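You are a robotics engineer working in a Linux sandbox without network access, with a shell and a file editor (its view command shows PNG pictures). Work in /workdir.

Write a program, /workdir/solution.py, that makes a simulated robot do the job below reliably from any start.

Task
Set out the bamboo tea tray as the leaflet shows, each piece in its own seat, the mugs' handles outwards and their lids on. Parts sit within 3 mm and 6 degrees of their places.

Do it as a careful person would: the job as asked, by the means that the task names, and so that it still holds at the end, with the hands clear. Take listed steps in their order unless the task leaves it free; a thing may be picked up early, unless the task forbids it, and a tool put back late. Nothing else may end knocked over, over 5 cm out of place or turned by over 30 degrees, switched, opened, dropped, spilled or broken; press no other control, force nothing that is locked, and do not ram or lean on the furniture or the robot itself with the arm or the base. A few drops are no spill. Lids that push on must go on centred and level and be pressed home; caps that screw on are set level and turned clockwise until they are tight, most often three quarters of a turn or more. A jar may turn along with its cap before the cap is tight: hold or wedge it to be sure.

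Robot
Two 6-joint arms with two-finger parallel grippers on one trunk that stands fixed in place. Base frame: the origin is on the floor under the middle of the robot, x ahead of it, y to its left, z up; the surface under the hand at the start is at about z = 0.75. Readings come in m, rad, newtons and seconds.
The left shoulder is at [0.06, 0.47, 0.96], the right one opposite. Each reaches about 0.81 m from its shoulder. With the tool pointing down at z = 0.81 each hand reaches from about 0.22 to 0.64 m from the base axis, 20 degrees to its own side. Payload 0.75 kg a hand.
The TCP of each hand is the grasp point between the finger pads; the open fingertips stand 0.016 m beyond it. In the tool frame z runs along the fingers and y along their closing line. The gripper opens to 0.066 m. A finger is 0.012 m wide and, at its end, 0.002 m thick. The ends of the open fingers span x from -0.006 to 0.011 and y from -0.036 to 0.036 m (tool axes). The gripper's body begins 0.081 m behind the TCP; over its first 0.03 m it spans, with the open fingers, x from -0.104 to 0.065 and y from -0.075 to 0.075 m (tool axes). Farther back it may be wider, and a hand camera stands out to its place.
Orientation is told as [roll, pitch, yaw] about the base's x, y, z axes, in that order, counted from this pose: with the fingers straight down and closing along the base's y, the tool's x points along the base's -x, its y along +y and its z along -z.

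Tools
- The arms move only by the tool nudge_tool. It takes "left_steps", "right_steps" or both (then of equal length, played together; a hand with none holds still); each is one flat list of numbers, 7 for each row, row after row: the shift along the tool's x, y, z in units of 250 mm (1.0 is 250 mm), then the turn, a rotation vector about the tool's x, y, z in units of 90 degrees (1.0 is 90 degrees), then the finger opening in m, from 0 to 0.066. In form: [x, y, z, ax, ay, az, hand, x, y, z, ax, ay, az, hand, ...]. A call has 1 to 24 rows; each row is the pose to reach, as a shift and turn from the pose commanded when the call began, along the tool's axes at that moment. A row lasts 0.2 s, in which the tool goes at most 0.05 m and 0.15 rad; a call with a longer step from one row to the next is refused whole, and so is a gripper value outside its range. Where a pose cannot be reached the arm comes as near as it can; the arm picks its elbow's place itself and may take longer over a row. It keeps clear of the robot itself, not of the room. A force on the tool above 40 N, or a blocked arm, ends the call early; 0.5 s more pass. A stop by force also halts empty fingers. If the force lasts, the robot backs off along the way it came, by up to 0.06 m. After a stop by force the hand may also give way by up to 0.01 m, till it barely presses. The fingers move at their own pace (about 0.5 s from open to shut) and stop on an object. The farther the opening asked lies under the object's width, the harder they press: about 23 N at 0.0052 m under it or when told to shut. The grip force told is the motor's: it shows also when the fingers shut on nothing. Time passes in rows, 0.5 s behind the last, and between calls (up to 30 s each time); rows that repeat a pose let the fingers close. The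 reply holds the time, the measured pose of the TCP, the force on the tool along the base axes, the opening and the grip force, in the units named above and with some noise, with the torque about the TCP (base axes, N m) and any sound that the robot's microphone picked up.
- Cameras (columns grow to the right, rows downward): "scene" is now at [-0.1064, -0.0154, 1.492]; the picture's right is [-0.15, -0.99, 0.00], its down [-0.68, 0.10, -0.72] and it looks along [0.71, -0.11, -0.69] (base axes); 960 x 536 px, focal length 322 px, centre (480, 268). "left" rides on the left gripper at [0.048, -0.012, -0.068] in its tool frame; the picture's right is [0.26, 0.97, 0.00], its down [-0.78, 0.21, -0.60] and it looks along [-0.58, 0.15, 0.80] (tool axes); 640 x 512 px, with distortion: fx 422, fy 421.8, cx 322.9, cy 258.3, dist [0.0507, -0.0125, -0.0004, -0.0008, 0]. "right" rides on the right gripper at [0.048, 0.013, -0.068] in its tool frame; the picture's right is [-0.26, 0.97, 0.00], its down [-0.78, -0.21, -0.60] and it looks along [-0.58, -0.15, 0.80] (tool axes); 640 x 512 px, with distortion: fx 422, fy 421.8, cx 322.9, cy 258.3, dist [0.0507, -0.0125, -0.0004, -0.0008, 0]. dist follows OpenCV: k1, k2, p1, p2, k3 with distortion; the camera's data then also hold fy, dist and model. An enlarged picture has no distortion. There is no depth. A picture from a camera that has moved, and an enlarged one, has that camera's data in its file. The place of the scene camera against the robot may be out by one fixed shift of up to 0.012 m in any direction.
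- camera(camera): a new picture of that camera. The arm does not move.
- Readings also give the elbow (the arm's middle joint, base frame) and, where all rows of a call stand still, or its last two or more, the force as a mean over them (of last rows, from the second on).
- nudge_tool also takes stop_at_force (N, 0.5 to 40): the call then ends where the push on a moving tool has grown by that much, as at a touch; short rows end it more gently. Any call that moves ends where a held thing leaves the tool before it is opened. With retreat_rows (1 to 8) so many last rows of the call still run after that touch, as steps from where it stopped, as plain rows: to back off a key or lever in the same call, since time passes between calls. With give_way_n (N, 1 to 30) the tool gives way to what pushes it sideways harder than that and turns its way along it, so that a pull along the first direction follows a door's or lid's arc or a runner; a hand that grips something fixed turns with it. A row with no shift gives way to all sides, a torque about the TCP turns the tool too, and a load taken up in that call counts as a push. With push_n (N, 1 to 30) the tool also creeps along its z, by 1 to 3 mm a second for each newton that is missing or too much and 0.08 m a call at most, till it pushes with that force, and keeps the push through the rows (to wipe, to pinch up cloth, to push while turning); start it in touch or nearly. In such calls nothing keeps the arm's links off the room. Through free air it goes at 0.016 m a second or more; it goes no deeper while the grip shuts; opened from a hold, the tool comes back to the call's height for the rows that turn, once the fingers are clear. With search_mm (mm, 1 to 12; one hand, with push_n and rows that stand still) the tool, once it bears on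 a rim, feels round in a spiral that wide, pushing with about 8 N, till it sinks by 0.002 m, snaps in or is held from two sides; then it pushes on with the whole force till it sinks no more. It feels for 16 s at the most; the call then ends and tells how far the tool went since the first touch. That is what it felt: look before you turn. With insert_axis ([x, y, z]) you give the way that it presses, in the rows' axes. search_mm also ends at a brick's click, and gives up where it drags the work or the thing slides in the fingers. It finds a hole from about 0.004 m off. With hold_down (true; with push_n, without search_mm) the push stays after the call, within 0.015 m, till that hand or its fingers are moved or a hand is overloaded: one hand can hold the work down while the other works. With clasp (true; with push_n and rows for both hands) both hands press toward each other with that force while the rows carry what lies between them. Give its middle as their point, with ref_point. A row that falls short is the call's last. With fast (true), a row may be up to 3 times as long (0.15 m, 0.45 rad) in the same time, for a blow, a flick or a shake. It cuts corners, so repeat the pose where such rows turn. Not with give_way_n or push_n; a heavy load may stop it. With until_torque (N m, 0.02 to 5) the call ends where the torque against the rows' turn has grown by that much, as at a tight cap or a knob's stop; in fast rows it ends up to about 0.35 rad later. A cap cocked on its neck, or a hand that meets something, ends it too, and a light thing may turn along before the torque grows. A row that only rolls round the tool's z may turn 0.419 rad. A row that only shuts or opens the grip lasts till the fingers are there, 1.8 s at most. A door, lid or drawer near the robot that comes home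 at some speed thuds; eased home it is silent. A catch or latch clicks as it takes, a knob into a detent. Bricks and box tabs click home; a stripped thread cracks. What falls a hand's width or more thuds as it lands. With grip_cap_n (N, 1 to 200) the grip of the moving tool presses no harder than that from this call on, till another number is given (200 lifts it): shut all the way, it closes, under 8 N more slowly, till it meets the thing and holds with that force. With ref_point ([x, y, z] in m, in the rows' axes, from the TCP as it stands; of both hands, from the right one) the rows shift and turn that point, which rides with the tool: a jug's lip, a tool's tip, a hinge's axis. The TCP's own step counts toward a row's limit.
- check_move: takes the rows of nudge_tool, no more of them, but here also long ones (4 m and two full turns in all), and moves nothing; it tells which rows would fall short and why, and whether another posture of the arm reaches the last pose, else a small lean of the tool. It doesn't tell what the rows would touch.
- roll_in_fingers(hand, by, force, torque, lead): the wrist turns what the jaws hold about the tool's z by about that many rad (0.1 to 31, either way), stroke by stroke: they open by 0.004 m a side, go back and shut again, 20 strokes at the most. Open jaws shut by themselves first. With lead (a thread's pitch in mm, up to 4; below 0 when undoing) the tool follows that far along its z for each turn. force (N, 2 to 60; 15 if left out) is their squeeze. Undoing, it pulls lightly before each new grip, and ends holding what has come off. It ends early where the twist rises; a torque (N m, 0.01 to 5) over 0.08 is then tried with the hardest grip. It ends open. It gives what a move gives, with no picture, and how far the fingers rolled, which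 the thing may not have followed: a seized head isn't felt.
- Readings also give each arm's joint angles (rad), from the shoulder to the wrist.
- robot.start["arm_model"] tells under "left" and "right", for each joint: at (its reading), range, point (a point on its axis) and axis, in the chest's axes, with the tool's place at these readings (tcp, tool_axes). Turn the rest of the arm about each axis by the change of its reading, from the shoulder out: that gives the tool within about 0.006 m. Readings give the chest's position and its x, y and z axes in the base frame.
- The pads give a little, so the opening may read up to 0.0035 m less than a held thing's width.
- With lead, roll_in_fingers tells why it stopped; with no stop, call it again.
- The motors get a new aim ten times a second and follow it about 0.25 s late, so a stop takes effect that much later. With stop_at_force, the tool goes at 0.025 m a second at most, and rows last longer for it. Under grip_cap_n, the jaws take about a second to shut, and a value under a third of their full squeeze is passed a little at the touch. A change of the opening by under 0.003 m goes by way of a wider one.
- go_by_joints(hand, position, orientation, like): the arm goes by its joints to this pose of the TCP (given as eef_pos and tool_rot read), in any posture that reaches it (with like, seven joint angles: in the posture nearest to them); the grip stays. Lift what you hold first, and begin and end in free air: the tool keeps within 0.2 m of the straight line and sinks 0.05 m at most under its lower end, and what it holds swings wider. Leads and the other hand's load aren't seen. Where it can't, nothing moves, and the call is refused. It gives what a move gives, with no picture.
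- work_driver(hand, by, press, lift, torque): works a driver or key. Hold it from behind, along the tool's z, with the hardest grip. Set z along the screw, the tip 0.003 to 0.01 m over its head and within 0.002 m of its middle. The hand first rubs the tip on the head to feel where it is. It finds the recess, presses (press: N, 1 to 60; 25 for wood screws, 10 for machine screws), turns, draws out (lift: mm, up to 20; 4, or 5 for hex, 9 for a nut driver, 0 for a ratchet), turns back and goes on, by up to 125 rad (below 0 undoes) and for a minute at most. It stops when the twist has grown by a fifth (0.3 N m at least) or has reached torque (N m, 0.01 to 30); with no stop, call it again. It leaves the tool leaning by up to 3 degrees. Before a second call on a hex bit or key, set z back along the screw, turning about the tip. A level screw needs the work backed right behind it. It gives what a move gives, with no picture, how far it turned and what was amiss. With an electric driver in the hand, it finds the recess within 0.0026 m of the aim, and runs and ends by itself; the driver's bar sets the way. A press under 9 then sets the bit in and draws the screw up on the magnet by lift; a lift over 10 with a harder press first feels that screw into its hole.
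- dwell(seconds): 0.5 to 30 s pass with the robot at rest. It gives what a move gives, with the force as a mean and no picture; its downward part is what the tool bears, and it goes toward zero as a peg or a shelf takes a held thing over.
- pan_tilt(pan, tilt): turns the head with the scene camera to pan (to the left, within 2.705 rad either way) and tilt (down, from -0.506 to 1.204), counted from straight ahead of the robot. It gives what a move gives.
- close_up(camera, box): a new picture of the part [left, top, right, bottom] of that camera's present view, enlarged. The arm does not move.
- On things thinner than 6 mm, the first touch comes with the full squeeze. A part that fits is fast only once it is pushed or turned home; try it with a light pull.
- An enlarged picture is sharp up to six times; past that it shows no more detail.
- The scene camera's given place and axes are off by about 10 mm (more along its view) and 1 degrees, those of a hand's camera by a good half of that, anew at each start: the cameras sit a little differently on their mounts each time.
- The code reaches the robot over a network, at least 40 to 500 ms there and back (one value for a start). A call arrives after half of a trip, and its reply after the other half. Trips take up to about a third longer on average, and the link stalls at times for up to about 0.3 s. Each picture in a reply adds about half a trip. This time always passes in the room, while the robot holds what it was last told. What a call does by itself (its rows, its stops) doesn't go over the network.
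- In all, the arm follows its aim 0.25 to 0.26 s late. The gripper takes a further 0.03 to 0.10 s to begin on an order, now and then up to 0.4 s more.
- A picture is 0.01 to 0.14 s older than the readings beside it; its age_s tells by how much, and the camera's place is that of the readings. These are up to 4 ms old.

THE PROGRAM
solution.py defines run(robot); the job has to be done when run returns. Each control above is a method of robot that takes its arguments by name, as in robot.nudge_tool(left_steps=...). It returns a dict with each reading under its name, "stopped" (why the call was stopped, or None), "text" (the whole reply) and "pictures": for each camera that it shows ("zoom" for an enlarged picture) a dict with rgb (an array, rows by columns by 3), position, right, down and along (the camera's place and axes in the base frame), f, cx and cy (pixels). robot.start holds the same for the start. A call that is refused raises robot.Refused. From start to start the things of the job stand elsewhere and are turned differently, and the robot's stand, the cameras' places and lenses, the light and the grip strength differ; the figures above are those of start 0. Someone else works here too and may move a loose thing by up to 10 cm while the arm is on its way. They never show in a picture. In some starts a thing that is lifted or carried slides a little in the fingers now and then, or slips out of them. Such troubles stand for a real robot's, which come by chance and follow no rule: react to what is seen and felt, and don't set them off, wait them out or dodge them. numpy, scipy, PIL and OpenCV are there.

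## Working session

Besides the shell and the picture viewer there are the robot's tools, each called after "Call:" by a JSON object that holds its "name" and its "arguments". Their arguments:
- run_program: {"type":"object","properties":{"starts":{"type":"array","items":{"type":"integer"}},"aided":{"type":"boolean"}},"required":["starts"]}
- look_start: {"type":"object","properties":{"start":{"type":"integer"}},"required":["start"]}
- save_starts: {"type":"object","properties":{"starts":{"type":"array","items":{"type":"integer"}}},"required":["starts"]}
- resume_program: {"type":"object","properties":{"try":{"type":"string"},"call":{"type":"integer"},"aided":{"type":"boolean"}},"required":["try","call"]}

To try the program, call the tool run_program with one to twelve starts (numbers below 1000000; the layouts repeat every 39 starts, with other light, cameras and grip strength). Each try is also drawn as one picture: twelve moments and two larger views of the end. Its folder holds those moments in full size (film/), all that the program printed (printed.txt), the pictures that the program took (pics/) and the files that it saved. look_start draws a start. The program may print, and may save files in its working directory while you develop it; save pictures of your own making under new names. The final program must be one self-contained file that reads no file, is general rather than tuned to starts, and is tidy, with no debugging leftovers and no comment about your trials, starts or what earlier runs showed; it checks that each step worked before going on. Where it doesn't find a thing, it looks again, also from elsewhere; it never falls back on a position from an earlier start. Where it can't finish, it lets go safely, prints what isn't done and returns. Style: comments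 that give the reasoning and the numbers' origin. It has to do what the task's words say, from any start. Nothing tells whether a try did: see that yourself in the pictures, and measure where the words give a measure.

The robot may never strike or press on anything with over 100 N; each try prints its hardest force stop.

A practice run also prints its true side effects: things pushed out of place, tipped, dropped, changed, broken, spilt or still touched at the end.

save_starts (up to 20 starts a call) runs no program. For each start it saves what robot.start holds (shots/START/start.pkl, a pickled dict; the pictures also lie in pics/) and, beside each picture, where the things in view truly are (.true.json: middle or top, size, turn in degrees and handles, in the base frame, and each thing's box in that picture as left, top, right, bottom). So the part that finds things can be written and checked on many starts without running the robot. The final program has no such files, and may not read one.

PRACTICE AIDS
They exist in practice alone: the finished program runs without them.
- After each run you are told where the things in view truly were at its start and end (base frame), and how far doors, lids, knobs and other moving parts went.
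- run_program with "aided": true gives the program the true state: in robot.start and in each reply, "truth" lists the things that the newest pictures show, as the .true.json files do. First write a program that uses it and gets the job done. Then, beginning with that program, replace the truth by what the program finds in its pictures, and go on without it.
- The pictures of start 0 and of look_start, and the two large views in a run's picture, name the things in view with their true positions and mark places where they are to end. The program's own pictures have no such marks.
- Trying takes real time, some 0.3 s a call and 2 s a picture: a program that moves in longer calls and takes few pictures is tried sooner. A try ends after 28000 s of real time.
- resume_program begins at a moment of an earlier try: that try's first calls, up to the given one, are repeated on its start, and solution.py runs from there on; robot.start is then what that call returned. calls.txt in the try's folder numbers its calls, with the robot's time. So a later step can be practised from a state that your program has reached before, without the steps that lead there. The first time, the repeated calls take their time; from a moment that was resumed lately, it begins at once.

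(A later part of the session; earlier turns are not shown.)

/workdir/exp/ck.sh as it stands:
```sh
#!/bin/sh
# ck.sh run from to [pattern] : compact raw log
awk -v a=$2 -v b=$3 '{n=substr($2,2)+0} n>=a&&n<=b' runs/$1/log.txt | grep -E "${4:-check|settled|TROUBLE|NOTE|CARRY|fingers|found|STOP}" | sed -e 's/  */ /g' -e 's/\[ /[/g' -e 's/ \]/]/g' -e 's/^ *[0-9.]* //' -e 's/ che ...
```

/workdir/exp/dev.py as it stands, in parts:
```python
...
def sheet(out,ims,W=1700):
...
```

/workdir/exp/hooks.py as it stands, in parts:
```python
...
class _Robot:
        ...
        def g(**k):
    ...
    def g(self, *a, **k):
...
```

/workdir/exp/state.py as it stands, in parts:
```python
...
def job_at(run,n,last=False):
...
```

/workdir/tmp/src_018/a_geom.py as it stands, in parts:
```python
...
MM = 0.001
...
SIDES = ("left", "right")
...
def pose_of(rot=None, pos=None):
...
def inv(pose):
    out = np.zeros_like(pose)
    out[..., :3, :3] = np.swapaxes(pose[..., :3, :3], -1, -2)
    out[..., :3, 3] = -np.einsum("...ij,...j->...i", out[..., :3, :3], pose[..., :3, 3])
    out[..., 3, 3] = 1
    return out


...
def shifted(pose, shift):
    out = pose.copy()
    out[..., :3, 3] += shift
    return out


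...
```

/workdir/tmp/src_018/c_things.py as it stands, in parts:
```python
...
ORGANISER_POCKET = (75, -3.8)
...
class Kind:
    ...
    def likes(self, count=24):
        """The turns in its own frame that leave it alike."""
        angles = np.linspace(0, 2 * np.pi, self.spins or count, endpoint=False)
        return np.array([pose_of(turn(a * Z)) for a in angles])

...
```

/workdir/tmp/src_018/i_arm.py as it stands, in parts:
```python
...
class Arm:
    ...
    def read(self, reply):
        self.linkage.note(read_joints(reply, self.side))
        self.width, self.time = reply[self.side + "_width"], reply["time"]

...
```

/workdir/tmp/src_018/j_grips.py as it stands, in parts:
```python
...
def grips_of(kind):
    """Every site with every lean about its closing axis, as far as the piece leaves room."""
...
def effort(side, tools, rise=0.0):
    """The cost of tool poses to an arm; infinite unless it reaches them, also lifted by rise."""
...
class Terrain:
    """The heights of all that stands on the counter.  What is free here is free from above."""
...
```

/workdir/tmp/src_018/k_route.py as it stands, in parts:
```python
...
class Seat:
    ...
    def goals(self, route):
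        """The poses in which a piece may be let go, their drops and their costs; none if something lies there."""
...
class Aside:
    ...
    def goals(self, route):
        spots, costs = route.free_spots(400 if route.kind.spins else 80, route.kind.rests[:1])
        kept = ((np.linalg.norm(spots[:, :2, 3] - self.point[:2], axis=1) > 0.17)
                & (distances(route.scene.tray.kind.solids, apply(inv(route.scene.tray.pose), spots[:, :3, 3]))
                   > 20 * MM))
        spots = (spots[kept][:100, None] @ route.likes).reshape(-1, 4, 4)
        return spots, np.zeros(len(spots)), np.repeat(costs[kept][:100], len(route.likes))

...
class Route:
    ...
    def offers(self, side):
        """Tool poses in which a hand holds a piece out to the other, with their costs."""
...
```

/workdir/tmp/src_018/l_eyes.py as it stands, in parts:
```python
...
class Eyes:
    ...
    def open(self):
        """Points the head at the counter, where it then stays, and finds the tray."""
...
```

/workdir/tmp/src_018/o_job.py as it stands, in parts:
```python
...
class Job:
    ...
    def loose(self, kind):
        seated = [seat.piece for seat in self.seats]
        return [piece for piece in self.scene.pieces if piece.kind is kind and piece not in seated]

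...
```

View /workdir/runs/018_start27/film.png

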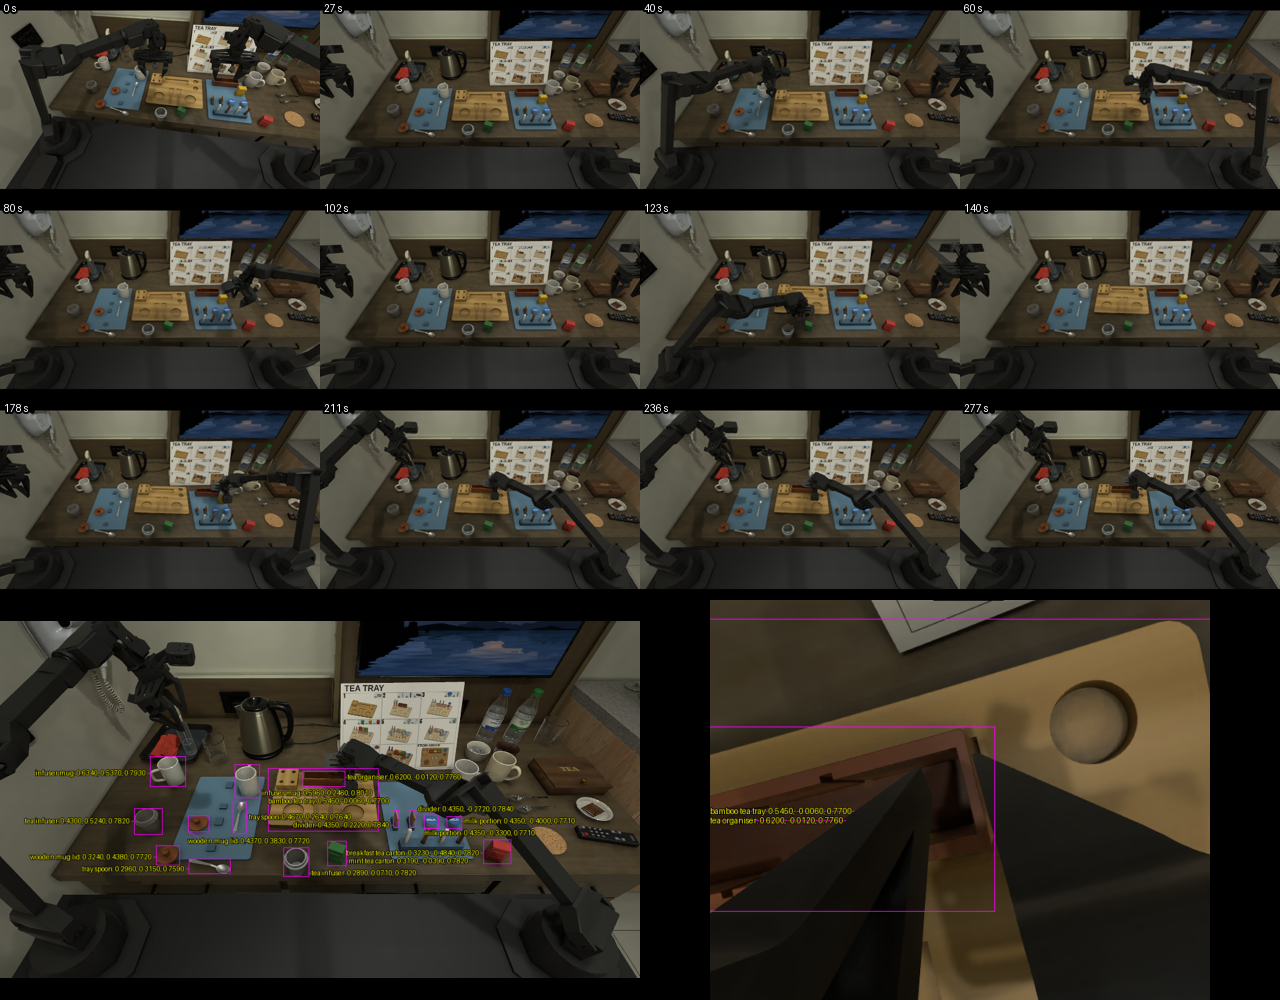

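```bash
cd /workdir && sh exp/ck.sh 018_start30 41 85 "." | cut -c1-170; echo; sh exp/ck.sh 018_start27 41 67 "." | cut -c1-170
```

```text
c41 glance True [] cpu 0.5
c42 see 42_left tra:0.95
c43 see 43_zoom tra:0.96 lefmat:0.99 mug:1.00 grecar:0.90 rigmat:0.87 inf:0.85 lid:0.97
c43 T 0.96 
c44 move l pace 10.0 miss [-0.2 1.2 -0.1] dq [1.3 -1.4 3.1 0.4 0.5 -2.6] F [0.7 0. -1.2] w 41.1
c45 see 45_left tra:0.85
c46 see 46_zoom tra:0.97 lefmat:1.00 grecar:0.90 rigmat:0.87 inf:0.83 lid:0.97
c46 T 0.97 
c47 move l pace 10.0 miss [0.4 -0.7 0.6] dq [-0.6 0.7 -3.6 0.4 1.7 1.7] F [-4.9 5.7 -1.3] w 41.1
c48 move l pace 3.8 miss [0.2 -0.7 -0.9] dq [-0.8 1.6 0.3 0.3 -4.9 1.8] F [-5.2 3.9 -0.5] w 41.1
c49 fingers l asked 0.0 read 31.7
c50 move l pace 2.5 miss [-2.6 0.2 -0.8] dq [-3.1 0.3 2.8 -1.6 3.5 -2.7] F [4.6 -3.9 0.3] w 31.7
c51 move l pace 2.5 miss [-1.7 0.2 -0.9] dq [-2. 0. 3.7 -0.9 -0.5 -3.6] F [4.9 -4.2 0.4] w 31.7
c52 fingers l asked 41.4 read 42.0
c53 move l pace 10.0 miss [-0.2 -0.1 0.9] dq [-0.8 -1.4 -1. 1. 3. -2.4] F [4. -3. -1.2] w 42.0
c54 see 54_left tra:0.27!
c55 see 55_zoom tra:0.24! grecar:0.84 lefmat:0.99 rigmat:0.87 inf:0.83 lid:0.94
c55 F 0.24 
c55 RECOVER
c56 move l pace 10.0 miss [-0.6 0.2 -0.1] dq [-1.1 1.7 -2.4 1. 5.6 -1.7] F [1.1 -0.3 -1.3] w 42.0
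c57 move l pace 30.0 miss [0.6 -0.2 0.7] dq [0.1 0.8 -3. -1.2 -0.5 -2.2] F [-2.5 -1.4 -5.9] w 42.0
c61 see 59_zoom tra:0.27! lefmat:0.75 rigmat:0.93 org:0.90 spo:0.85 mug:0.94 spo:0.83 cofsti:0.93 sugsti:0.90 grecar:0.81 inf:0.87 redcar:0.86 lid:0.9
c61 see 60_zoom lefmat:0.80 tra:0.23! spo:0.84 mug:0.93 mug:0.96 spo:0.83 inf:0.87 inf:0.86 lid:0.92 lid:0.91
c61 see 61_zoom rigmat:0.94 tra:0.24! org:0.91 cofsti:0.88 cofsti:0.91 sugsti:0.91 sugsti:0.87 grecar:0.82 redcar:0.96 yelcar:0.96 div:0.91 div:0.78 m
c61 found tray 0.97 [488.8 110.8 770.] tilt 0 
c61 see 59_zoom tra:0.98 lefmat:0.75 rigmat:0.93 org:0.90 spo:0.85 mug:0.94 spo:0.83 cofsti:0.93 sugsti:0.90 grecar:0.82 inf:0.87 redcar:0.86 lid:0.91
c61 see 60_zoom lefmat:0.80 tra:0.97 spo:0.84 mug:0.93 mug:0.96 spo:0.83 inf:0.87 inf:0.86 lid:0.92 lid:0.91
c61 see 61_zoom rigmat:0.94 tra:0.99 org:0.91 cofsti:0.89 cofsti:0.91 sugsti:0.92 sugsti:0.88 grecar:0.83 redcar:0.96 yelcar:0.95 div:0.91 div:0.78 mi
c61 found divider 0.61 [434.9 -117.2 783.5] tilt 0 
c62 SURVEY missing [] cpu 10
c62 NOTE tray [0.1 -0.3 -0.1]
c63 move l pace 30.0 miss [-1.4 0.7 0.3] dq [-0.8 -4.2 6.8 -0.3 -0.9 1.7] F [4.2 -5.2 -0.2] w 42.0
c64 glance True [] cpu 0.4
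c65 see 65_left tra:0.12!
c66 see 66_zoom tra:0.07! lefmat:0.99 mug:1.00 grecar:0.85 rigmat:0.87 inf:0.84 lid:0.97
c66 F 0.07 
c67 move l pace 10.0 miss [0.2 -0.1 -1.9] dq [-0.8 4. -0.6 2.5 -3.4 -4.2] F [-6.6 5.2 -1.9] w 42.0
c68 see 68_left tra:0.15!
c69 see 69_zoom tra:0.05! lefmat:1.00 grecar:0.85 rigmat:0.87 inf:0.84 lid:0.98
c69 F 0.05 
c70 move l pace 10.0 miss [-0.7 -0.2 -0.7] dq [-0.9 0.4 1.9 -0.7 -1.8 1.4] F [0.3 -0.8 0.5] w 42.0
c71 move l pace 3.8 miss [-1. 0.3 -3.1] dq [-0.8 6.1 -0.3 -0.5 -0.7 1.5] F [-2.4 2.6 0.9] w 41.7
c72 move l pace 10.0 miss [-1.2 0.4 -3.2] dq [-0.7 6.2 -0. -0.8 -0.4 1.6] F [-3. 2.3 -0.1] w 41.7
c73 move l pace 10.0 miss [-1.2 0.4 -3.2] dq [-0.8 6.2 0. -0.8 -0.3 1.6] F [-1.2 1.5 0.] w 41.9
c74 fingers l asked 0.0 read 0.0
c75 fingers l asked 41.4 read 41.7
c76 move l pace 10.0 miss [-0.4 0.3 0.2] dq [-0.1 -0.4 0.1 0.2 2.5 -0.2] F [6.7 -6.3 -0.1] w 41.7
c77 see 77_left tra:0.11!
c78 see 78_zoom tra:0.09! lefmat:0.99 mug:1.00 grecar:0.84 rigmat:0.87 inf:0.84 lid:0.98
c78 F 0.09 
c78 RECOVER
c79 move l pace 10.0 miss [0.3 -1.5 0.9] dq [-1. 3.7 -9.9 -1.9 6.3 -2.3] F [-0.9 1.1 -1.3] w 41.7
c80 move l pace 30.0 miss [-0.1 0.7 0.2] dq [-1.1 -1.4 0. 4.2 -1.1 -0.9] F [1.7 -0.9 1.9] w 41.7
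c84 see 82_zoom tra:0.09! lefmat:0.76 rigmat:0.94 org:0.89 spo:0.85 mug:0.94 spo:0.83 cofsti:0.93 sugsti:0.90 grecar:0.82 inf:0.88 redcar:0.86 lid:0.9
c84 see 83_zoom lefmat:0.80 tra:0.08! spo:0.84 mug:0.93 mug:0.96 spo:0.83 inf:0.88 inf:0.86 lid:0.92 lid:0.91
c84 see 84_zoom rigmat:0.94 tra:0.26! org:0.91 cofsti:0.91 cofsti:0.92 sugsti:0.92 sugsti:0.88 grecar:0.81 redcar:0.96 yelcar:0.96 div:0.91 div:0.77 m
c84 found tray 0.98 [552.2 107.2 770.] tilt 0 
c84 see 82_zoom tra:0.98 lefmat:0.76 rigmat:0.94 org:0.89 spo:0.84 mug:0.94 spo:0.83 cofsti:0.93 sugsti:0.90 grecar:0.85 inf:0.88 redcar:0.86 lid:0.90
c84 see 83_zoom lefmat:0.80 tra:0.97 spo:0.84 mug:0.93 mug:0.96 spo:0.83 inf:0.88 inf:0.86 lid:0.92 lid:0.91
c84 see 84_zoom rigmat:0.94 tra:0.99 org:0.92 cofsti:0.91 cofsti:0.92 sugsti:0.92 sugsti:0.88 grecar:0.84 redcar:0.96 yelcar:0.97 div:0.91 div:0.78 mi
c84 found divider 0.64 [435.1 -117.3 783.4] tilt 1 
c85 SURVEY missing [] cpu 11
c85 NOTE tray [63.5 -3.8 -0.1]
c85 NOTE tray [63.5 -3.8 -0.1]
c85 SEATED ....................
c85 plan cpu 0.7 
c85 CARRY organiser [590.3 -206.8 778.3] tilt 0 seat [75. -3.8 6.] right cost 5.9 w42 pad[0. 0.6 26.3] lean 20>20 relay [355.1 88.1 750.] cpu 71
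c85 pick

c41 SURVEY missing ['spoon'] cpu 14
c44 move l pace 30.0 miss [-0.6 -0.7 -0.9] dq [-1.7 3.1 -3. 0.4 1.3 -1.9] F [-2.7 4.3 -1.5] w 40.9
c45 glance True [] cpu 0.4
c46 see 46_left tra:0.07! grecar:0.86 inf:0.53
c47 see 47_zoom tra:0.06! lefmat:0.78 rigmat:0.81 grecar:0.96 org:0.91 inf:0.98
c47 F 0.06 
c48 move l pace 10.0 miss [-1.1 -1.6 2.2] dq [-3.2 -2.7 -2.3 0.3 3. 1.2] F [6.1 -8. -0.2] w 40.9
c49 see 49_left tra:0.27! grecar:0.79
c50 see 50_zoom tra:0.05! lefmat:0.82 mug:0.96 rigmat:0.81 grecar:0.97 org:0.89 inf:0.79
c50 F 0.05 
c51 move l pace 10.0 miss [-1.4 -0.8 -0.3] dq [-2.7 0.9 -1. -0.6 1.6 -4.2] F [-0.7 1.3 -0.6] w 40.9
c52 move l pace 10.0 miss [-0.5 -0.6 0.6] dq [-1.6 -2.5 3.3 1.2 -3.4 -2.2] F [-1.1 2.9 -0.5] w 40.9
c53 move l pace 3.8 miss [-0.1 0.3 1.1] dq [0. -0.8 -2.3 0. 5.5 -0.9] F [5.1 -7.5 -0.2] w 40.9
c54 fingers l asked 0.0 read 0.2
c55 fingers l asked 41.4 read 41.4
c56 move l pace 10.0 miss [0.1 -0.1 -0.1] dq [-0.1 0.1 0.2 0.4 -1. 2.6] F [-2.6 3.8 -1.9] w 41.4
c57 see 57_left tra:0.16! grecar:0.86
c58 see 58_zoom tra:0.17! lefmat:0.80 mug:0.95 rigmat:0.81 grecar:0.95 org:0.89 inf:0.89
c58 F 0.17 
c58 RECOVER
c59 move l pace 10.0 miss [-0.6 -0.5 -0.6] dq [-1.4 1.6 -1. 0.1 0.4 0.5] F [-5.7 8.9 -2.1] w 41.4
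c62 move l pace 30.0 miss [-0.7 0.6 -0.4] dq [2.7 -1.8 2.5 0.8 0.3 1.3] F [-0.4 0.1 -1.5] w 41.4
c66 see 64_zoom tra:0.08! lefmat:0.83 rigmat:0.85 org:0.94 spo:0.93 mug:0.95 inf:0.94 cofsti:0.94 sugsti:0.92 grecar:0.85 div:0.88 div:0.95 mil:0.86 y
c66 see 65_zoom lefmat:0.81 tra:0.23! spo:0.92 mug:0.94 mug:0.90 inf:0.94 inf:0.92 lid:0.89 lid:0.90
c66 see 66_zoom rigmat:0.89 tra:0.25! org:0.95 cofsti:0.90 cofsti:0.94 sugsti:0.96 sugsti:0.92 grecar:0.82 redcar:0.86 yelcar:0.97 div:0.89 div:0.93 m
c66 found tray 0.98 [544.7 -6. 770.] tilt 0 
c66 see 64_zoom tra:0.97 lefmat:0.83 rigmat:0.85 org:0.94 spo:0.93 mug:0.95 inf:0.94 cofsti:0.94 sugsti:0.92 grecar:0.86 div:0.88 div:0.95 mil:0.85 ye
c66 see 65_zoom lefmat:0.82 tra:0.97 spo:0.92 mug:0.94 mug:0.89 inf:0.94 inf:0.92 lid:0.89 lid:0.90
c66 see 66_zoom rigmat:0.89 tra:0.98 org:0.94 cofsti:0.90 cofsti:0.94 sugsti:0.94 sugsti:0.91 grecar:0.83 redcar:0.86 yelcar:0.97 div:0.89 div:0.92 mi
c67 SURVEY missing ['spoon'] cpu 18
c67 NOTE tray [54.4 -10.3 -0.]
c67 NOTE tray [54.4 -10.3 -0.]
c67 NOTE tray [54.4 -10.3 -0.]
c67 SEATED ....................
c67 plan cpu 2.2 
c67 CARRY organiser [590. -312.3 778.2] tilt 0 seat [75. -3.8 6.] right cost 6.3 w4 pad[-0.9 75. 30.4] lean 31>30 seat drop 0 cpu 73
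c67 pick
```

```bash
cd /workdir && cat src/l_eyes.py src/m_moves.py
```

```text
# --------------------------------------------------------------------------
# Looking with the scene camera.
# --------------------------------------------------------------------------

# Focal lengths in pixels of enlarged scene pictures; the last is the sharpest there is.
WHOLE, TILE, FINE = 700, 1200, 1900


class Eyes:
    """Takes pictures and keeps the scene up to date."""

    def __init__(self, robot, scene):
        self.robot, self.scene, self.wide = robot, scene, None

    def open(self):
        """Points the head at the counter, where it then stays, and finds the tray."""
        scene = self.scene
        for pan, tilt in ((0, 0.85), (0.25, 0.75), (-0.25, 0.75)):
            self.robot.pan_tilt(pan=pan, tilt=tilt)
            picture = self.robot.camera(camera="scene")["pictures"]["scene"]
            scene.camera.put(told_pose(picture), spreads(1.2 * DEG, [8 * MM, 8 * MM, 12 * MM]))
            self.wide, scene.home = View(picture, scene.camera), None
            for _, pixel in list(Search(self.wide, scene).spots(scene.tray.kind, 2)):
                scene.home = self.wide.on_level(pixel, TABLE_Z + TRAY_TOP * MM)
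                scene.search([self.zoom(scene.home, TILE)], [scene.tray])
                if scene.tray.known:
                    scene.home = scene.tray.pose[:3, 3].copy()
                    return
        raise Trouble("the tray was not found")

    def zoom(self, point, focal):
        box = self.wide.box_about(point, focal)
        return View(self.robot.close_up(camera="scene", box=box)["pictures"]["zoom"], self.scene.camera)

    def survey(self):
        """Checks all things against three pictures of the counter and looks for the missing.

        Seated pieces show too little from here to be given up; the hands look at those.
        """
        scene = self.scene
        views = [self.zoom(scene.home + [-0.02, y, 0.03], TILE) for y in (0, 0.38, -0.38)]
        for things in (scene.boards, scene.pieces):
            for view in views:
                scene.observe(view)
            for thing in things:
                plain = thing.misses == 0 and (thing.merit >= SURE or thing.kind.is_board)
                thing.known &= plain or thing.parent is not None
            missing = [thing for thing in things if not thing.known]
            if missing:
                scene.search(views, missing)
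            scene.tray.known = True
        if not any(arm.held for arm in scene.arms):  # else an arm hides part of the counter
            self.wide = View(self.robot.camera(camera="scene")["pictures"]["scene"], scene.camera)
            scene.chart(self.wide)

    def glance(self):
        """Tells from one picture whether the loose things that the arms leave in sight are in place."""
        view = self.zoom(self.scene.home + [-0.02, 0, 0.03], WHOLE)
        arms = widened(silhouette(view, [body for arm in self.scene.arms for body in arm.veils()]), 12)
        for thing in self.scene.things():
            hidden = view.sample(view.pixels(apply(thing.pose, thing.kind.skin))[None], arms).mean()
            if thing.parent is None and hidden < 0.2 and self.scene.follow(view, thing) is False:
                if thing.misses and not self.scene.follow(self.zoom(thing.middle, TILE), thing):
                    return False
        return True

    def check(self, arm, piece, closely=True, watcher=None):
        """Looks at a piece from a hand, from the other if it watches, and from the head.

        Tells whether it is as thought, or None if no camera has it in sight.
        """
        scene, foot = self.scene, piece.pose[:3, 3] + 10 * MM * Z
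        verdicts, views = [], []
        for camera in filter(None, (arm, watcher)):
            views.append(camera.view(None if camera is arm else foot))
            verdicts.append(scene.observe(views[-1]).get(piece))
        if closely or not any(verdicts):
            views.append(self.zoom(foot, FINE))
            verdicts.append(scene.observe(views[-1]).get(piece))
        if any(verdicts) or False not in verdicts:
            return any(verdicts) or None
        return arm.held is piece and any(scene.refind_held(view, piece) for view in views)


# --------------------------------------------------------------------------
# Getting about with the arms, and looking with their cameras.
# --------------------------------------------------------------------------

# Out of the scene camera's sight of the counter, and clear of the wall beside it.
PARKED = {side: pose_of(FINGERS_DOWN, [0.24, 1.04 * SHOULDER[side][1], 1.13]) for side in SIDES}


def hoisted(arm, pose, height):
    """Joint readings from a pose straight up to a height, drawn in and tipped where the arm must."""
    rise, path = max(height - pose[2, 3], 0), []
    for lift in np.linspace(0, rise, int(np.ceil(rise / 0.09)) + 1):
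        wrist = pose[:3, 3] + lift * Z - WRIST_TO_TCP * pose[:3, 2] - SHOULDER[arm.side]
        # With the elbow straight, the joints' friction reads as a force that stops the move.
        span = ARM_SPAN - min(3 * MM + 0.2 * lift, 25 * MM)
        over = np.linalg.norm(wrist[:2]) - np.sqrt(span ** 2 - wrist[2] ** 2)
        inward = max(over, 0) * unit(wrist * [1, 1, 0])
        path.append(arm.linkage.readings_for(shifted(pose, lift * Z - inward))[0])
    return list(np.clip(np.unwrap(path, axis=0), *JOINT_RANGE))


class Moves:
    APART = 0.3  # in y, of an idle hand from the middle and from a working one; each spans 0.11 m

    def __init__(self, robot, scene, rng):
        self.robot, self.scene, self.rng = robot, scene, rng
        self.arms = {arm.side: arm for arm in scene.arms}

    def travel(self, arm, pose):
        """Goes up, across and down, as low as is safe, so that what slips does not fall far."""
        terrain = Terrain(self.scene, [arm.held])
        points = hand_points(arm.side, round(max(arm.opening, arm.width), 2))
        if arm.held:
            points = np.vstack([points, apply(inv(arm.pose) @ arm.held.pose, arm.held.kind.skin)])
        tried = []
        for height in np.arange(0.8, 1.08, 0.02):
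            up, down = (hoisted(arm, end, height) for end in (arm.pose, pose))
            across = np.linspace(up[-1], down[-1], int(np.abs(down[-1] - up[-1]).max() / 0.04) + 2)
            tools = np.array([arm.linkage.at(joints)[0] for joints in across])
            tried.append((terrain.headroom(tools, points)[:, 4].min(), up[1:] + down[::-1]))
            if tried[-1][0] > 15 * MM:
                break
        arm.move(max(tried, key=lambda entry: entry[0])[1], Arm.TRAVEL)
        if arm.held:
            arm.held.loosen(arm.held.nudge(0.4))

    @staticmethod
    def is_parked(arm):
        return np.linalg.norm(arm.miss(PARKED[arm.side])) < 0.06

    def park(self, arm):
        if not self.is_parked(arm):
            self.travel(arm, PARKED[arm.side])
            self.resync(arm)

    def make_way_for(self, arm, point):
        """Parks the other hand, unless it watches from its own side and far from a point."""
        other = self.arms[other_side(arm.side)]
        aside = np.sign(SHOULDER[other.side][1]) * (other.pose[1, 3] - np.array([0, point[1]]))
        if np.any(aside < self.APART):
            self.park(other)

    def resync(self, arm):
        """Rows count from an aim that is never told; a move by joints makes it known again."""
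        joints = joints_for(arm.side, PARKED[arm.side])[0]
        for lift in (0, 0.03, -0.03):
            with contextlib.suppress(self.robot.Refused):
                return arm.jump(joints - [0, lift, 0, 0, 0, 0])

    def aimed_at(self, arm, point, ranges):
        """Random tool poses that have a point at these distances beyond and between the fingertips."""
        bearing, lean, roll = self.rng.uniform([-np.pi, 0, -np.pi], [np.pi, 0.8, np.pi],
                                               (len(ranges), 3)).T
        tools = np.tile(np.eye(4), (len(ranges), 1, 1))
        tools[:, :3, :3] = about(2, bearing) @ about(1, lean) @ FINGERS_DOWN @ about(2, roll)
        sights = apply(arm.mount, np.outer(ranges, [0, -0.12, 1]))
        return shifted(tools, point - np.einsum("nij,nj->ni", tools[:, :3, :3], sights))

    def vantage(self, point, arms):
        """Takes an empty hand to where its camera has a point before it, and returns the view."""
        count, terrain, found = 600, Terrain(self.scene), []
        for arm in (arm for arm in arms if not arm.held):
            tools = self.aimed_at(arm, point, np.full(count, 0.24))
            cost = effort(arm.side, tools) + self.rng.uniform(0, 0.7, count) + 0.5 * self.is_parked(arm)
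            for index in np.argsort(cost)[:min(np.isfinite(cost).sum(), 40)]:
                if terrain.headroom(tools[index, None], hand_points(arm.side, WIDE_OPEN))[0, 4] > 30 * MM:
                    found.append((cost[index], arm, tools[index]))
                    break
        if not found:
            return None
        _, arm, tool = min(found, key=lambda entry: entry[0])
        self.park(self.arms[other_side(arm.side)])
        arm.opening = WIDE_OPEN
        self.travel(arm, tool)
        return arm.view()

    def post_watcher(self, worker, tool, points):
        """Takes the idle hand to where it sees some points while the worker's is at a tool pose.

        A hand's own fingers hide the foot of what they hold, and its arm hides it from the head.
        """
        arm, middle = self.arms[other_side(worker.side)], points.mean(axis=0)
        tools = self.aimed_at(arm, middle, self.rng.uniform(0.25, 0.8, 6000))
        aside = np.sign(SHOULDER[arm.side][1]) * (tools[:, 1, 3, None] - [0, middle[1]])
        tools = tools[np.all(aside > self.APART + 0.02, axis=1) & (tools[:, 0, 3] > 0.25)]
        pixel = arm.wide.pixels(middle)
        if np.all(np.abs(pixel - arm.wide.centre - [0, -60]) < [60, 110]) and not self.is_parked(arm):
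            tools = np.vstack([arm.pose[None], tools])
        eyes = spread_over(tools, arm.mount[None, :3, 3])[:, 0]
        cost = (0.5 * effort(arm.side, tools) + 2 * np.linalg.norm(eyes - middle, axis=1)
                + np.minimum(10 * np.linalg.norm(tools[:, :3, 3] - arm.pose[:3, 3], axis=1), 0.5))
        terrain, solids = Terrain(self.scene, [worker.held]), hand_solids(worker.side, worker.width)
        chosen = np.argsort(cost)[:min(np.isfinite(cost).sum(), 80)]
        room = terrain.headroom(tools[chosen], hand_points(arm.side, WIDE_OPEN))[:, 4]
        chosen = chosen[room > 30 * MM]
        for index in chosen:
            rays = points + np.arange(6, 260, 6)[:, None, None] * MM * unit(eyes[index] - points)
            barred = ((rays[..., 2] < terrain.levels[terrain.cells(rays), 0])
                      | (distances(solids, apply(inv(tool), rays.reshape(-1, 3))) < 0).reshape(len(rays), -1))
            cost[index] += 4 * barred.any(axis=0).mean()
        if not len(chosen):
            return None
        best = tools[chosen[np.argmin(cost[chosen])]]
        if not np.array_equal(best, arm.pose):
            arm.opening = WIDE_OPEN
            self.travel(arm, best)
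        return arm

    def calibrate(self, arm):
        """Learns how a hand and its camera truly lie, from the fingers and the boards in its view."""
        toward, views = np.sign(SHOULDER[arm.side][1]), []
        for x, y in ((-0.03, 0.06), (-0.05, 0.0), (0.02, 0.1), (0.0, 0.3), (-0.1, 0.33)):
            view = self.vantage(self.scene.home + [x, toward * y, 0.02], [arm])
            if view:
                views.append(view)
                self.scene.observe(view)
        if views:
            self.scene.follow_fingers(views, arm)

    def look_for(self, piece):
        """Whether any of a few looks from other sides finds a piece where it is thought to be."""
        views = (self.vantage(piece.middle, self.scene.arms) for _ in range(3))
        return any(view and self.scene.observe(view).get(piece) for view in views)

    def examine(self, piece):
        """Looks at a piece from close by; at a toppled one from three sides, to tell its top from its foot."""
        upward = np.zeros(3)
        for look in range(3):
            view = piece.known and (piece.toppled or not look) and self.vantage(piece.middle, self.scene.arms)
            if view:
                self.scene.observe(view)
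                if self.scene.refind(view, piece) and piece.toppled:
                    favoured, upended = self.scene.weigh_ends(view, piece)
                    upward += favoured
                    if upward @ piece.pose[:3, 2] < -0.04:  # like outlines score within 0.02 of each other
                        piece.put(upended, piece.slack(4 * DEG, 2 * MM), beside=view.camera)
                        piece.oriented = False
                        self.scene.follow(view, piece)
        piece.toppled = False

    def hunt(self, wanted):
        """Looks from close by at some pieces, and over the whole counter for those not surely found."""
        for piece in wanted:
            self.examine(piece)
        for x, y in itertools.product((0.08, -0.11), (0.3, 0.45, 0.15, 0, -0.15, -0.3, -0.45)):
            view = (any(not piece.known or piece.merit < SURE for piece in wanted)
                    and self.vantage(self.scene.home + [x, y, 0], self.scene.arms))
            if view:
                self.scene.observe(view)
                doubtful = [piece for piece in wanted if piece.known and piece.merit < SURE]
                for piece in doubtful:
                    piece.known = False
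                self.scene.search([view], [piece for piece in wanted if not piece.known],
                                  max([0.6] + [piece.merit for piece in doubtful]))
                for piece in doubtful:
                    piece.known = True
        for piece in wanted:  # nothing on the counter looks more like it
            if piece.toppled:
                self.examine(piece)
            piece.merit, piece.known = SURE, piece.known and piece.misses < 2
```

```bash
cd /workdir; cat > tmp/q.py <<'E'
exec(open('/workdir/exp/state.py').read())
ims=[]
for run in ('018_start27','018_start30'):
    job=job_at(run,200,True); sc=job.scene
    T=Terrain(sc)
    for lv in (0,4):
        h=T.levels[:,lv].reshape(Terrain.SHAPE)[125:475,200:700][::-1,::-1]; ims.append(cv2.applyColorMap(np.uint8(np.clip((h-0.75)*1200,0,255)),cv2.COLORMAP_TURBO))
    seat=job.steps[1][0]; p=job.loose(seat.kind)[0]; r=Route(sc,p,seat,job.rng); print([len(r.offers(s)[0]) for s in SIDES], sc.home)
sheet('/workdir/tmp/a.png',ims,1010)
E
python3 tmp/q.py
```

```text
[79, 0] [0. 0. 1.]
[3, 0] [0. 0. 1.]
```

View /workdir/tmp/a.png

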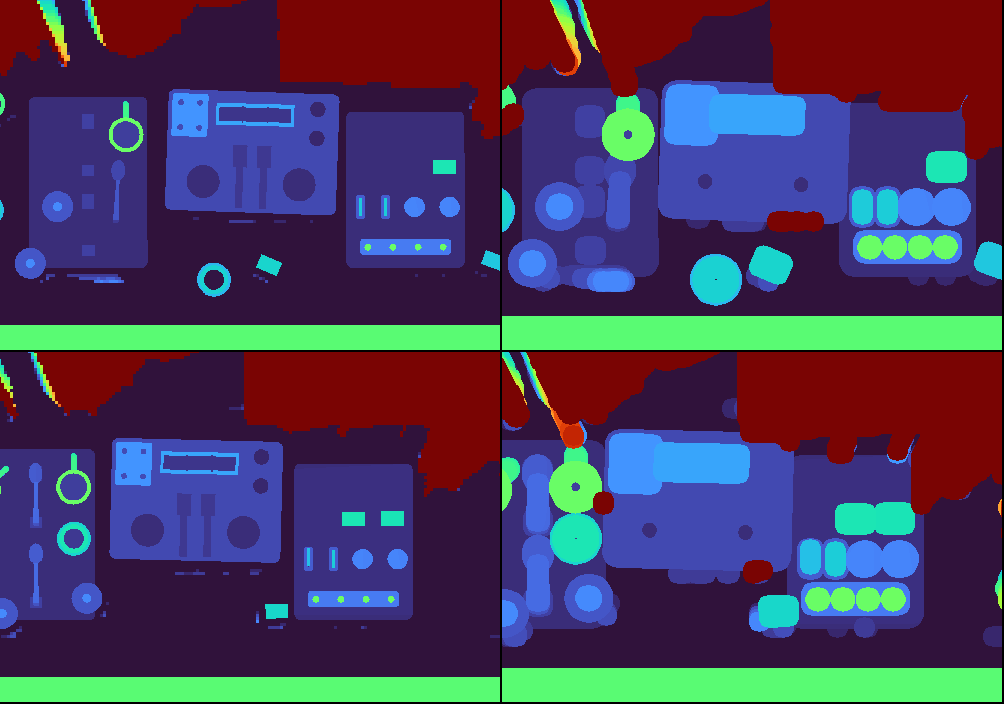

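```bash
cd /workdir && cat > tmp/q.py <<'E'
exec(open('/workdir/exp/state.py').read())
np.set_printoptions(precision=1,suppress=True,linewidth=200)
job=job_at('018_start24',1300); sc=job.scene
tray=sc.tray
rel={p:inv(tray.pose)@p.pose for p in sc.pieces}
names=None
for y in (-0.095,-0.045,0.005,0.055,0.105,0.155):
  for x in (0.50,0.52,0.535,0.55,0.565):
    T=pose_of(pos=np.array([x,y,0.75])); out={}
    for s in job.seats:
        if s.kind.name in('infuser','lid'): continue
        base=T if s.base is tray else T@pose_of(pos=np.array([*ORGANISER_POCKET,6])*MM)
        P=base@pose_of(s.rot,s.place); g=grips_of(s.kind); goals=shifted(P@s.kind.likes(),s.drops.max()*Z)
        c=min((effort(side,goals[:,None]@g.poses,s.depth+0.015)+g.costs).min() for side in SIDES)
        k=s.kind.name.split()[-1]; out[k]=max(out.get(k,0),c)
    print(y,x,' '.join('%s %.1f'%kv for kv in out.items()))
E
python3 tmp/q.py; grep -h "found tray" runs/01[678]_start*/log.txt | awk '{print $6,$7,$8}' | sort | uniq | head -50 | tr '\n' ';'
```

```text
-0.095 0.5 organiser 0.4 stick 0.7 divider 0.4 milk 0.1 carton 0.7 spoon 0.0 mug 0.3
-0.095 0.52 organiser 0.9 stick 0.8 divider 0.5 milk 0.2 carton 0.8 spoon 0.1 mug 0.4
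-0.095 0.535 organiser 1.6 stick 1.1 divider 0.6 milk 0.2 carton 1.0 spoon 0.1 mug 0.4
-0.095 0.55 organiser 1.8 stick 1.3 divider 0.7 milk 0.2 carton 1.1 spoon 0.2 mug 0.6
-0.095 0.565 organiser 1.8 stick 1.6 divider 0.9 milk 0.3 carton 1.4 spoon 0.2 mug 0.7
-0.045 0.5 organiser 1.0 stick 0.5 divider 0.7 milk 0.2 carton 1.2 spoon 0.2 mug 0.2
-0.045 0.52 organiser 1.8 stick 0.5 divider 0.9 milk 0.2 carton 2.1 spoon 0.2 mug 0.2
-0.045 0.535 organiser 1.8 stick 0.6 divider 1.2 milk 0.3 carton inf spoon 0.3 mug 0.2
-0.045 0.55 organiser 2.0 stick 0.8 divider 2.0 milk 0.3 carton inf spoon 0.3 mug 0.3
-0.045 0.565 organiser 2.2 stick 1.0 divider inf milk 0.3 carton inf spoon 0.3 mug 0.4
0.005 0.5 organiser 1.8 stick 0.3 divider 0.7 milk 0.2 carton 1.2 spoon 0.2 mug 0.1
0.005 0.52 organiser 2.2 stick 0.4 divider 0.9 milk 0.3 carton 2.1 spoon 0.2 mug 0.2
0.005 0.535 organiser 2.3 stick 0.5 divider 1.2 milk 0.3 carton inf spoon 0.3 mug 0.2
0.005 0.55 organiser 2.5 stick 0.5 divider 2.0 milk 0.4 carton inf spoon 0.3 mug 0.2
0.005 0.565 organiser 2.7 stick 0.6 divider inf milk 0.6 carton inf spoon 0.3 mug 0.2
0.055 0.5 organiser 1.0 stick 0.2 divider 0.7 milk 0.3 carton 1.2 spoon 0.1 mug 0.2
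0.055 0.52 organiser 1.8 stick 0.3 divider 0.9 milk 0.5 carton 2.1 spoon 0.2 mug 0.2
0.055 0.535 organiser 1.8 stick 0.3 divider 1.1 milk 0.5 carton inf spoon 0.2 mug 0.2
0.055 0.55 organiser 2.0 stick 0.4 divider 1.7 milk 0.7 carton inf spoon 0.3 mug 0.3
0.055 0.565 organiser 2.2 stick 0.5 divider inf milk 1.0 carton inf spoon 0.3 mug 0.4
0.105 0.5 organiser 0.4 stick 0.2 divider 0.4 milk 0.5 carton 0.7 spoon 0.0 mug 0.2
0.105 0.52 organiser 0.9 stick 0.2 divider 0.4 milk 0.8 carton 0.7 spoon 0.1 mug 0.4
0.105 0.535 organiser 1.6 stick 0.3 divider 0.6 milk 1.0 carton 0.9 spoon 0.1 mug 0.4
0.105 0.55 organiser 1.8 stick 0.3 divider 0.6 milk 1.5 carton 1.0 spoon 0.1 mug 0.5
0.105 0.565 organiser 1.8 stick 0.3 divider 0.8 milk inf carton 1.3 spoon 0.2 mug 0.7
0.155 0.5 organiser 0.3 stick 0.1 divider 0.3 milk 0.5 carton 0.4 spoon 0.0 mug 0.2
0.155 0.52 organiser 0.4 stick 0.2 divider 0.3 milk 0.7 carton 0.5 spoon 0.0 mug 0.2
0.155 0.535 organiser 0.8 stick 0.2 divider 0.3 milk 1.0 carton 0.5 spoon 0.0 mug 0.2
0.155 0.55 organiser 1.5 stick 0.2 divider 0.4 milk 1.5 carton 0.7 spoon 0.0 mug 0.2
0.155 0.565 organiser 1.7 stick 0.3 divider 0.5 milk 2.5 carton 0.7 spoon 0.1 mug 0.3
[ 481.9 -100.3;[ 491.9 -105.2;[ 501.3 -104.2;[409.9 -60.5 770.;[424.3 100.2 770.;[425.7 12.8 770.;[432.4 -36.5 770.;[432.5 -37. 770.;[434.7 50.3 770.;[437.1 -4.4 770.;[437.4 -9.1 770.;[437.7 -94.4 770.;[442.7 -92.2 770.;[442.9 -36.6 770.;[443.7 50.9 770.;[445.6 11.4 770.;[446.5 56.9 770.;[448.2 175.5 770.;[449.6 68.1 770.;[454.2 -41. 770.;[454.4 5.6 770.;[478. -94.5 770.;[479. 103.5 770.;[486.5 55.1 770.;[488.8 110.8 770.;[489.9 -92.2 770.;[492.2 -0.3 770.;[492.4 108.1 770.;[498.5 94. 770.;[499.3 94.5 770.;[499.9 -97.1 770.;[520.6 -1. 770.;[544.7 -6. 770.;[547.2 12.3 770.;[552.2 107.2 770.;[589.1 83.4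 770.;[602.2 51.8 770.;
```

```bash
cd /workdir && grep "found milk\|SURVEY" runs/018_start23/log.txt | head -12; python3 exp/ov.py 018_start23 1 0 8 && cp tmp/a.png tmp/b.png; sh exp/ck.sh 018_start23 447 530 "see|found|refind" | cut -c1-110 | head -40
```

```text
   5.9 c8   found milk 0.94 [ 378.7 -408.9  771.7] tilt 1 
   5.9 c8   found milk 0.70 [ 220.2 -433.1  768.9] tilt 83 
   5.9 c9 SURVEY missing [] cpu 15
  94.2 c40   found milk 0.56 [ 220.9 -430.5  767.2] tilt 84 
  94.2 c41 SURVEY missing [] cpu 10
 882.8 c447 SURVEY missing ['milk'] cpu 9
 898.6 c449   found milk 0.62 [701.6 221.3 769.1] tilt 43 
 969.5 c465   found milk 0.83 [ 542.4 -474.1  768.7] tilt 158 
 996.0 c472 SURVEY missing [] cpu 3
 996.0 c476 SURVEY missing [] cpu 4
 996.0 c480 SURVEY missing [] cpu 3
1216.5 c523   found milk 0.64 [ 538.1 -462.8  770.9] tilt 83 
c449 see 449_left lefmat:0.88 mug:0.85 spo:0.96 mug:0.93 spo:0.90 tra:0.82
c449 found milk 0.62 [701.6 221.3 769.1] tilt 43 
c452 see 452_left lefmat:0.77 mug:0.93 spo:0.97 spo:0.65 mug:0.82 tra:0.84
c455 see 455_left lefmat:0.88 tra:0.73 sugsti:0.82 sugsti:0.79 org:0.78 cofsti:0.58 spo:0.75 cofsti:0.71 mug:0
c458 see 458_left tra:0.81 org:0.73 sugsti:0.81 cofsti:0.74 rigmat:0.96 div:0.75 div:0.69 mil:0.92 redcar:0.98
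c463 see 463_right tra:0.97 rigmat:0.83 org:0.90 mil:0.97
c465 see 465_right rigmat:0.97 redcar:0.88 yelcar:0.96 tra:1.00
c465 found milk 0.83 [542.4 -474.1 768.7] tilt 158 
c471 see 469_zoom tra:0.93 lefmat:0.82 rigmat:0.82 org:0.85 spo:0.93 mug:0.94 inf:0.93 grecar:0.80 sugsti:0.84
c471 see 470_zoom lefmat:0.82 tra:0.90 mug:0.94 spo:0.92 spo:0.86 mug:0.93 inf:0.94 inf:0.89 sugsti:0.91 sugst
c471 see 471_zoom rigmat:0.86 tra:0.98 grecar:0.79 redcar:0.89 yelcar:0.95 org:0.87 mil:0.93 mil:0.46!
c471 see 469_zoom tra:0.93 lefmat:0.82 rigmat:0.82 org:0.85 spo:0.93 mug:0.94 inf:0.93 grecar:0.80 sugsti:0.83
c471 see 470_zoom lefmat:0.82 tra:0.90 mug:0.94 spo:0.92 spo:0.86 mug:0.93 inf:0.94 inf:0.89 sugsti:0.91 sugst
c471 see 471_zoom rigmat:0.86 tra:0.98 grecar:0.79 redcar:0.89 yelcar:0.95 org:0.87 mil:0.93 mil:0.47!
c475 see 473_zoom tra:0.93 lefmat:0.82 rigmat:0.82 org:0.85 spo:0.93 mug:0.94 inf:0.93 grecar:0.81 sugsti:0.84
c475 see 474_zoom lefmat:0.82 tra:0.89 mug:0.94 spo:0.92 spo:0.86 mug:0.93 inf:0.94 inf:0.88 sugsti:0.90 sugst
c475 see 475_zoom rigmat:0.86 tra:0.97 grecar:0.80 redcar:0.89 yelcar:0.96 org:0.87 mil:0.93 mil:0.46!
c475 see 473_zoom tra:0.93 lefmat:0.82 rigmat:0.82 org:0.85 spo:0.93 mug:0.94 inf:0.93 grecar:0.81 sugsti:0.84
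c475 see 474_zoom lefmat:0.82 tra:0.90 mug:0.94 spo:0.92 spo:0.86 mug:0.93 inf:0.95 inf:0.88 sugsti:0.90 sugst
c475 see 475_zoom rigmat:0.86 tra:0.97 grecar:0.80 redcar:0.89 yelcar:0.96 org:0.87 mil:0.93 mil:0.46!
c479 see 477_zoom tra:0.93 lefmat:0.82 rigmat:0.82 org:0.84 spo:0.92 mug:0.94 inf:0.94 grecar:0.80 sugsti:0.84
c479 see 478_zoom lefmat:0.81 tra:0.89 mug:0.94 spo:0.92 spo:0.86 mug:0.93 inf:0.95 inf:0.88 sugsti:0.91 sugst
c479 see 479_zoom rigmat:0.85 tra:0.98 grecar:0.80 redcar:0.89 yelcar:0.95 org:0.87 mil:0.93 mil:0.46!
c479 see 477_zoom tra:0.93 lefmat:0.82 rigmat:0.82 org:0.84 spo:0.92 mug:0.94 inf:0.93 grecar:0.81 sugsti:0.81
c479 see 478_zoom lefmat:0.81 tra:0.89 mug:0.94 spo:0.93 spo:0.86 mug:0.93 inf:0.95 inf:0.88 sugsti:0.90 sugst
c479 see 479_zoom rigmat:0.85 tra:0.98 grecar:0.80 redcar:0.89 yelcar:0.95 org:0.87 mil:0.93 mil:0.46!
c483 see 483_right rigmat:0.99 yelcar:0.93 mil:0.42!
c483 refind milk False cpu 0.5
c488 see 488_left lefmat:0.87 mug:0.93 spo:0.80 mug:0.94 tra:0.85
c490 see 490_left lefmat:0.66 mug:0.96 spo:0.98 spo:0.67 mug:0.78
c492 see 492_left tra:0.84 lefmat:0.66 sugsti:0.83 sugsti:0.90 mug:0.94 org:0.85 cofsti:0.75 cofsti:0.69 spo:0
c494 see 494_left tra:0.88 org:0.83 sugsti:0.82 div:0.82 div:0.75 mil:0.78
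c497 see 497_left tra:0.83 rigmat:0.93 org:0.78 redcar:0.94 mil:0.76 yelcar:0.72 div:0.94
c502 see 502_right rigmat:0.97 tra:0.87 redcar:0.80 org:0.72 yelcar:0.92 div:0.73 mil:0.95
c505 see 505_right rigmat:1.00 yelcar:0.94 redcar:0.94
c510 see 510_left lefmat:0.80 tra:0.80 inf:0.96 lid:0.85
c512 see 512_left lefmat:0.81 inf:0.90 spo:0.90 spo:0.78 lid:0.85 mug:1.00
c514 see 514_left lefmat:0.85 tra:0.87 inf:0.90 org:0.71 spo:0.73 sugsti:0.81 lid:0.92 sugsti:0.82 cofsti:0.64
c516 see 516_left tra:0.95 org:0.78 grecar:0.87 lefmat:1.00 sugsti:0.80 inf:0.90 div:0.88 div:0.75 cofsti:0.75
c518 see 518_left tra:0.95 rigmat:0.85 grecar:0.93 org:0.79 redcar:0.99
```

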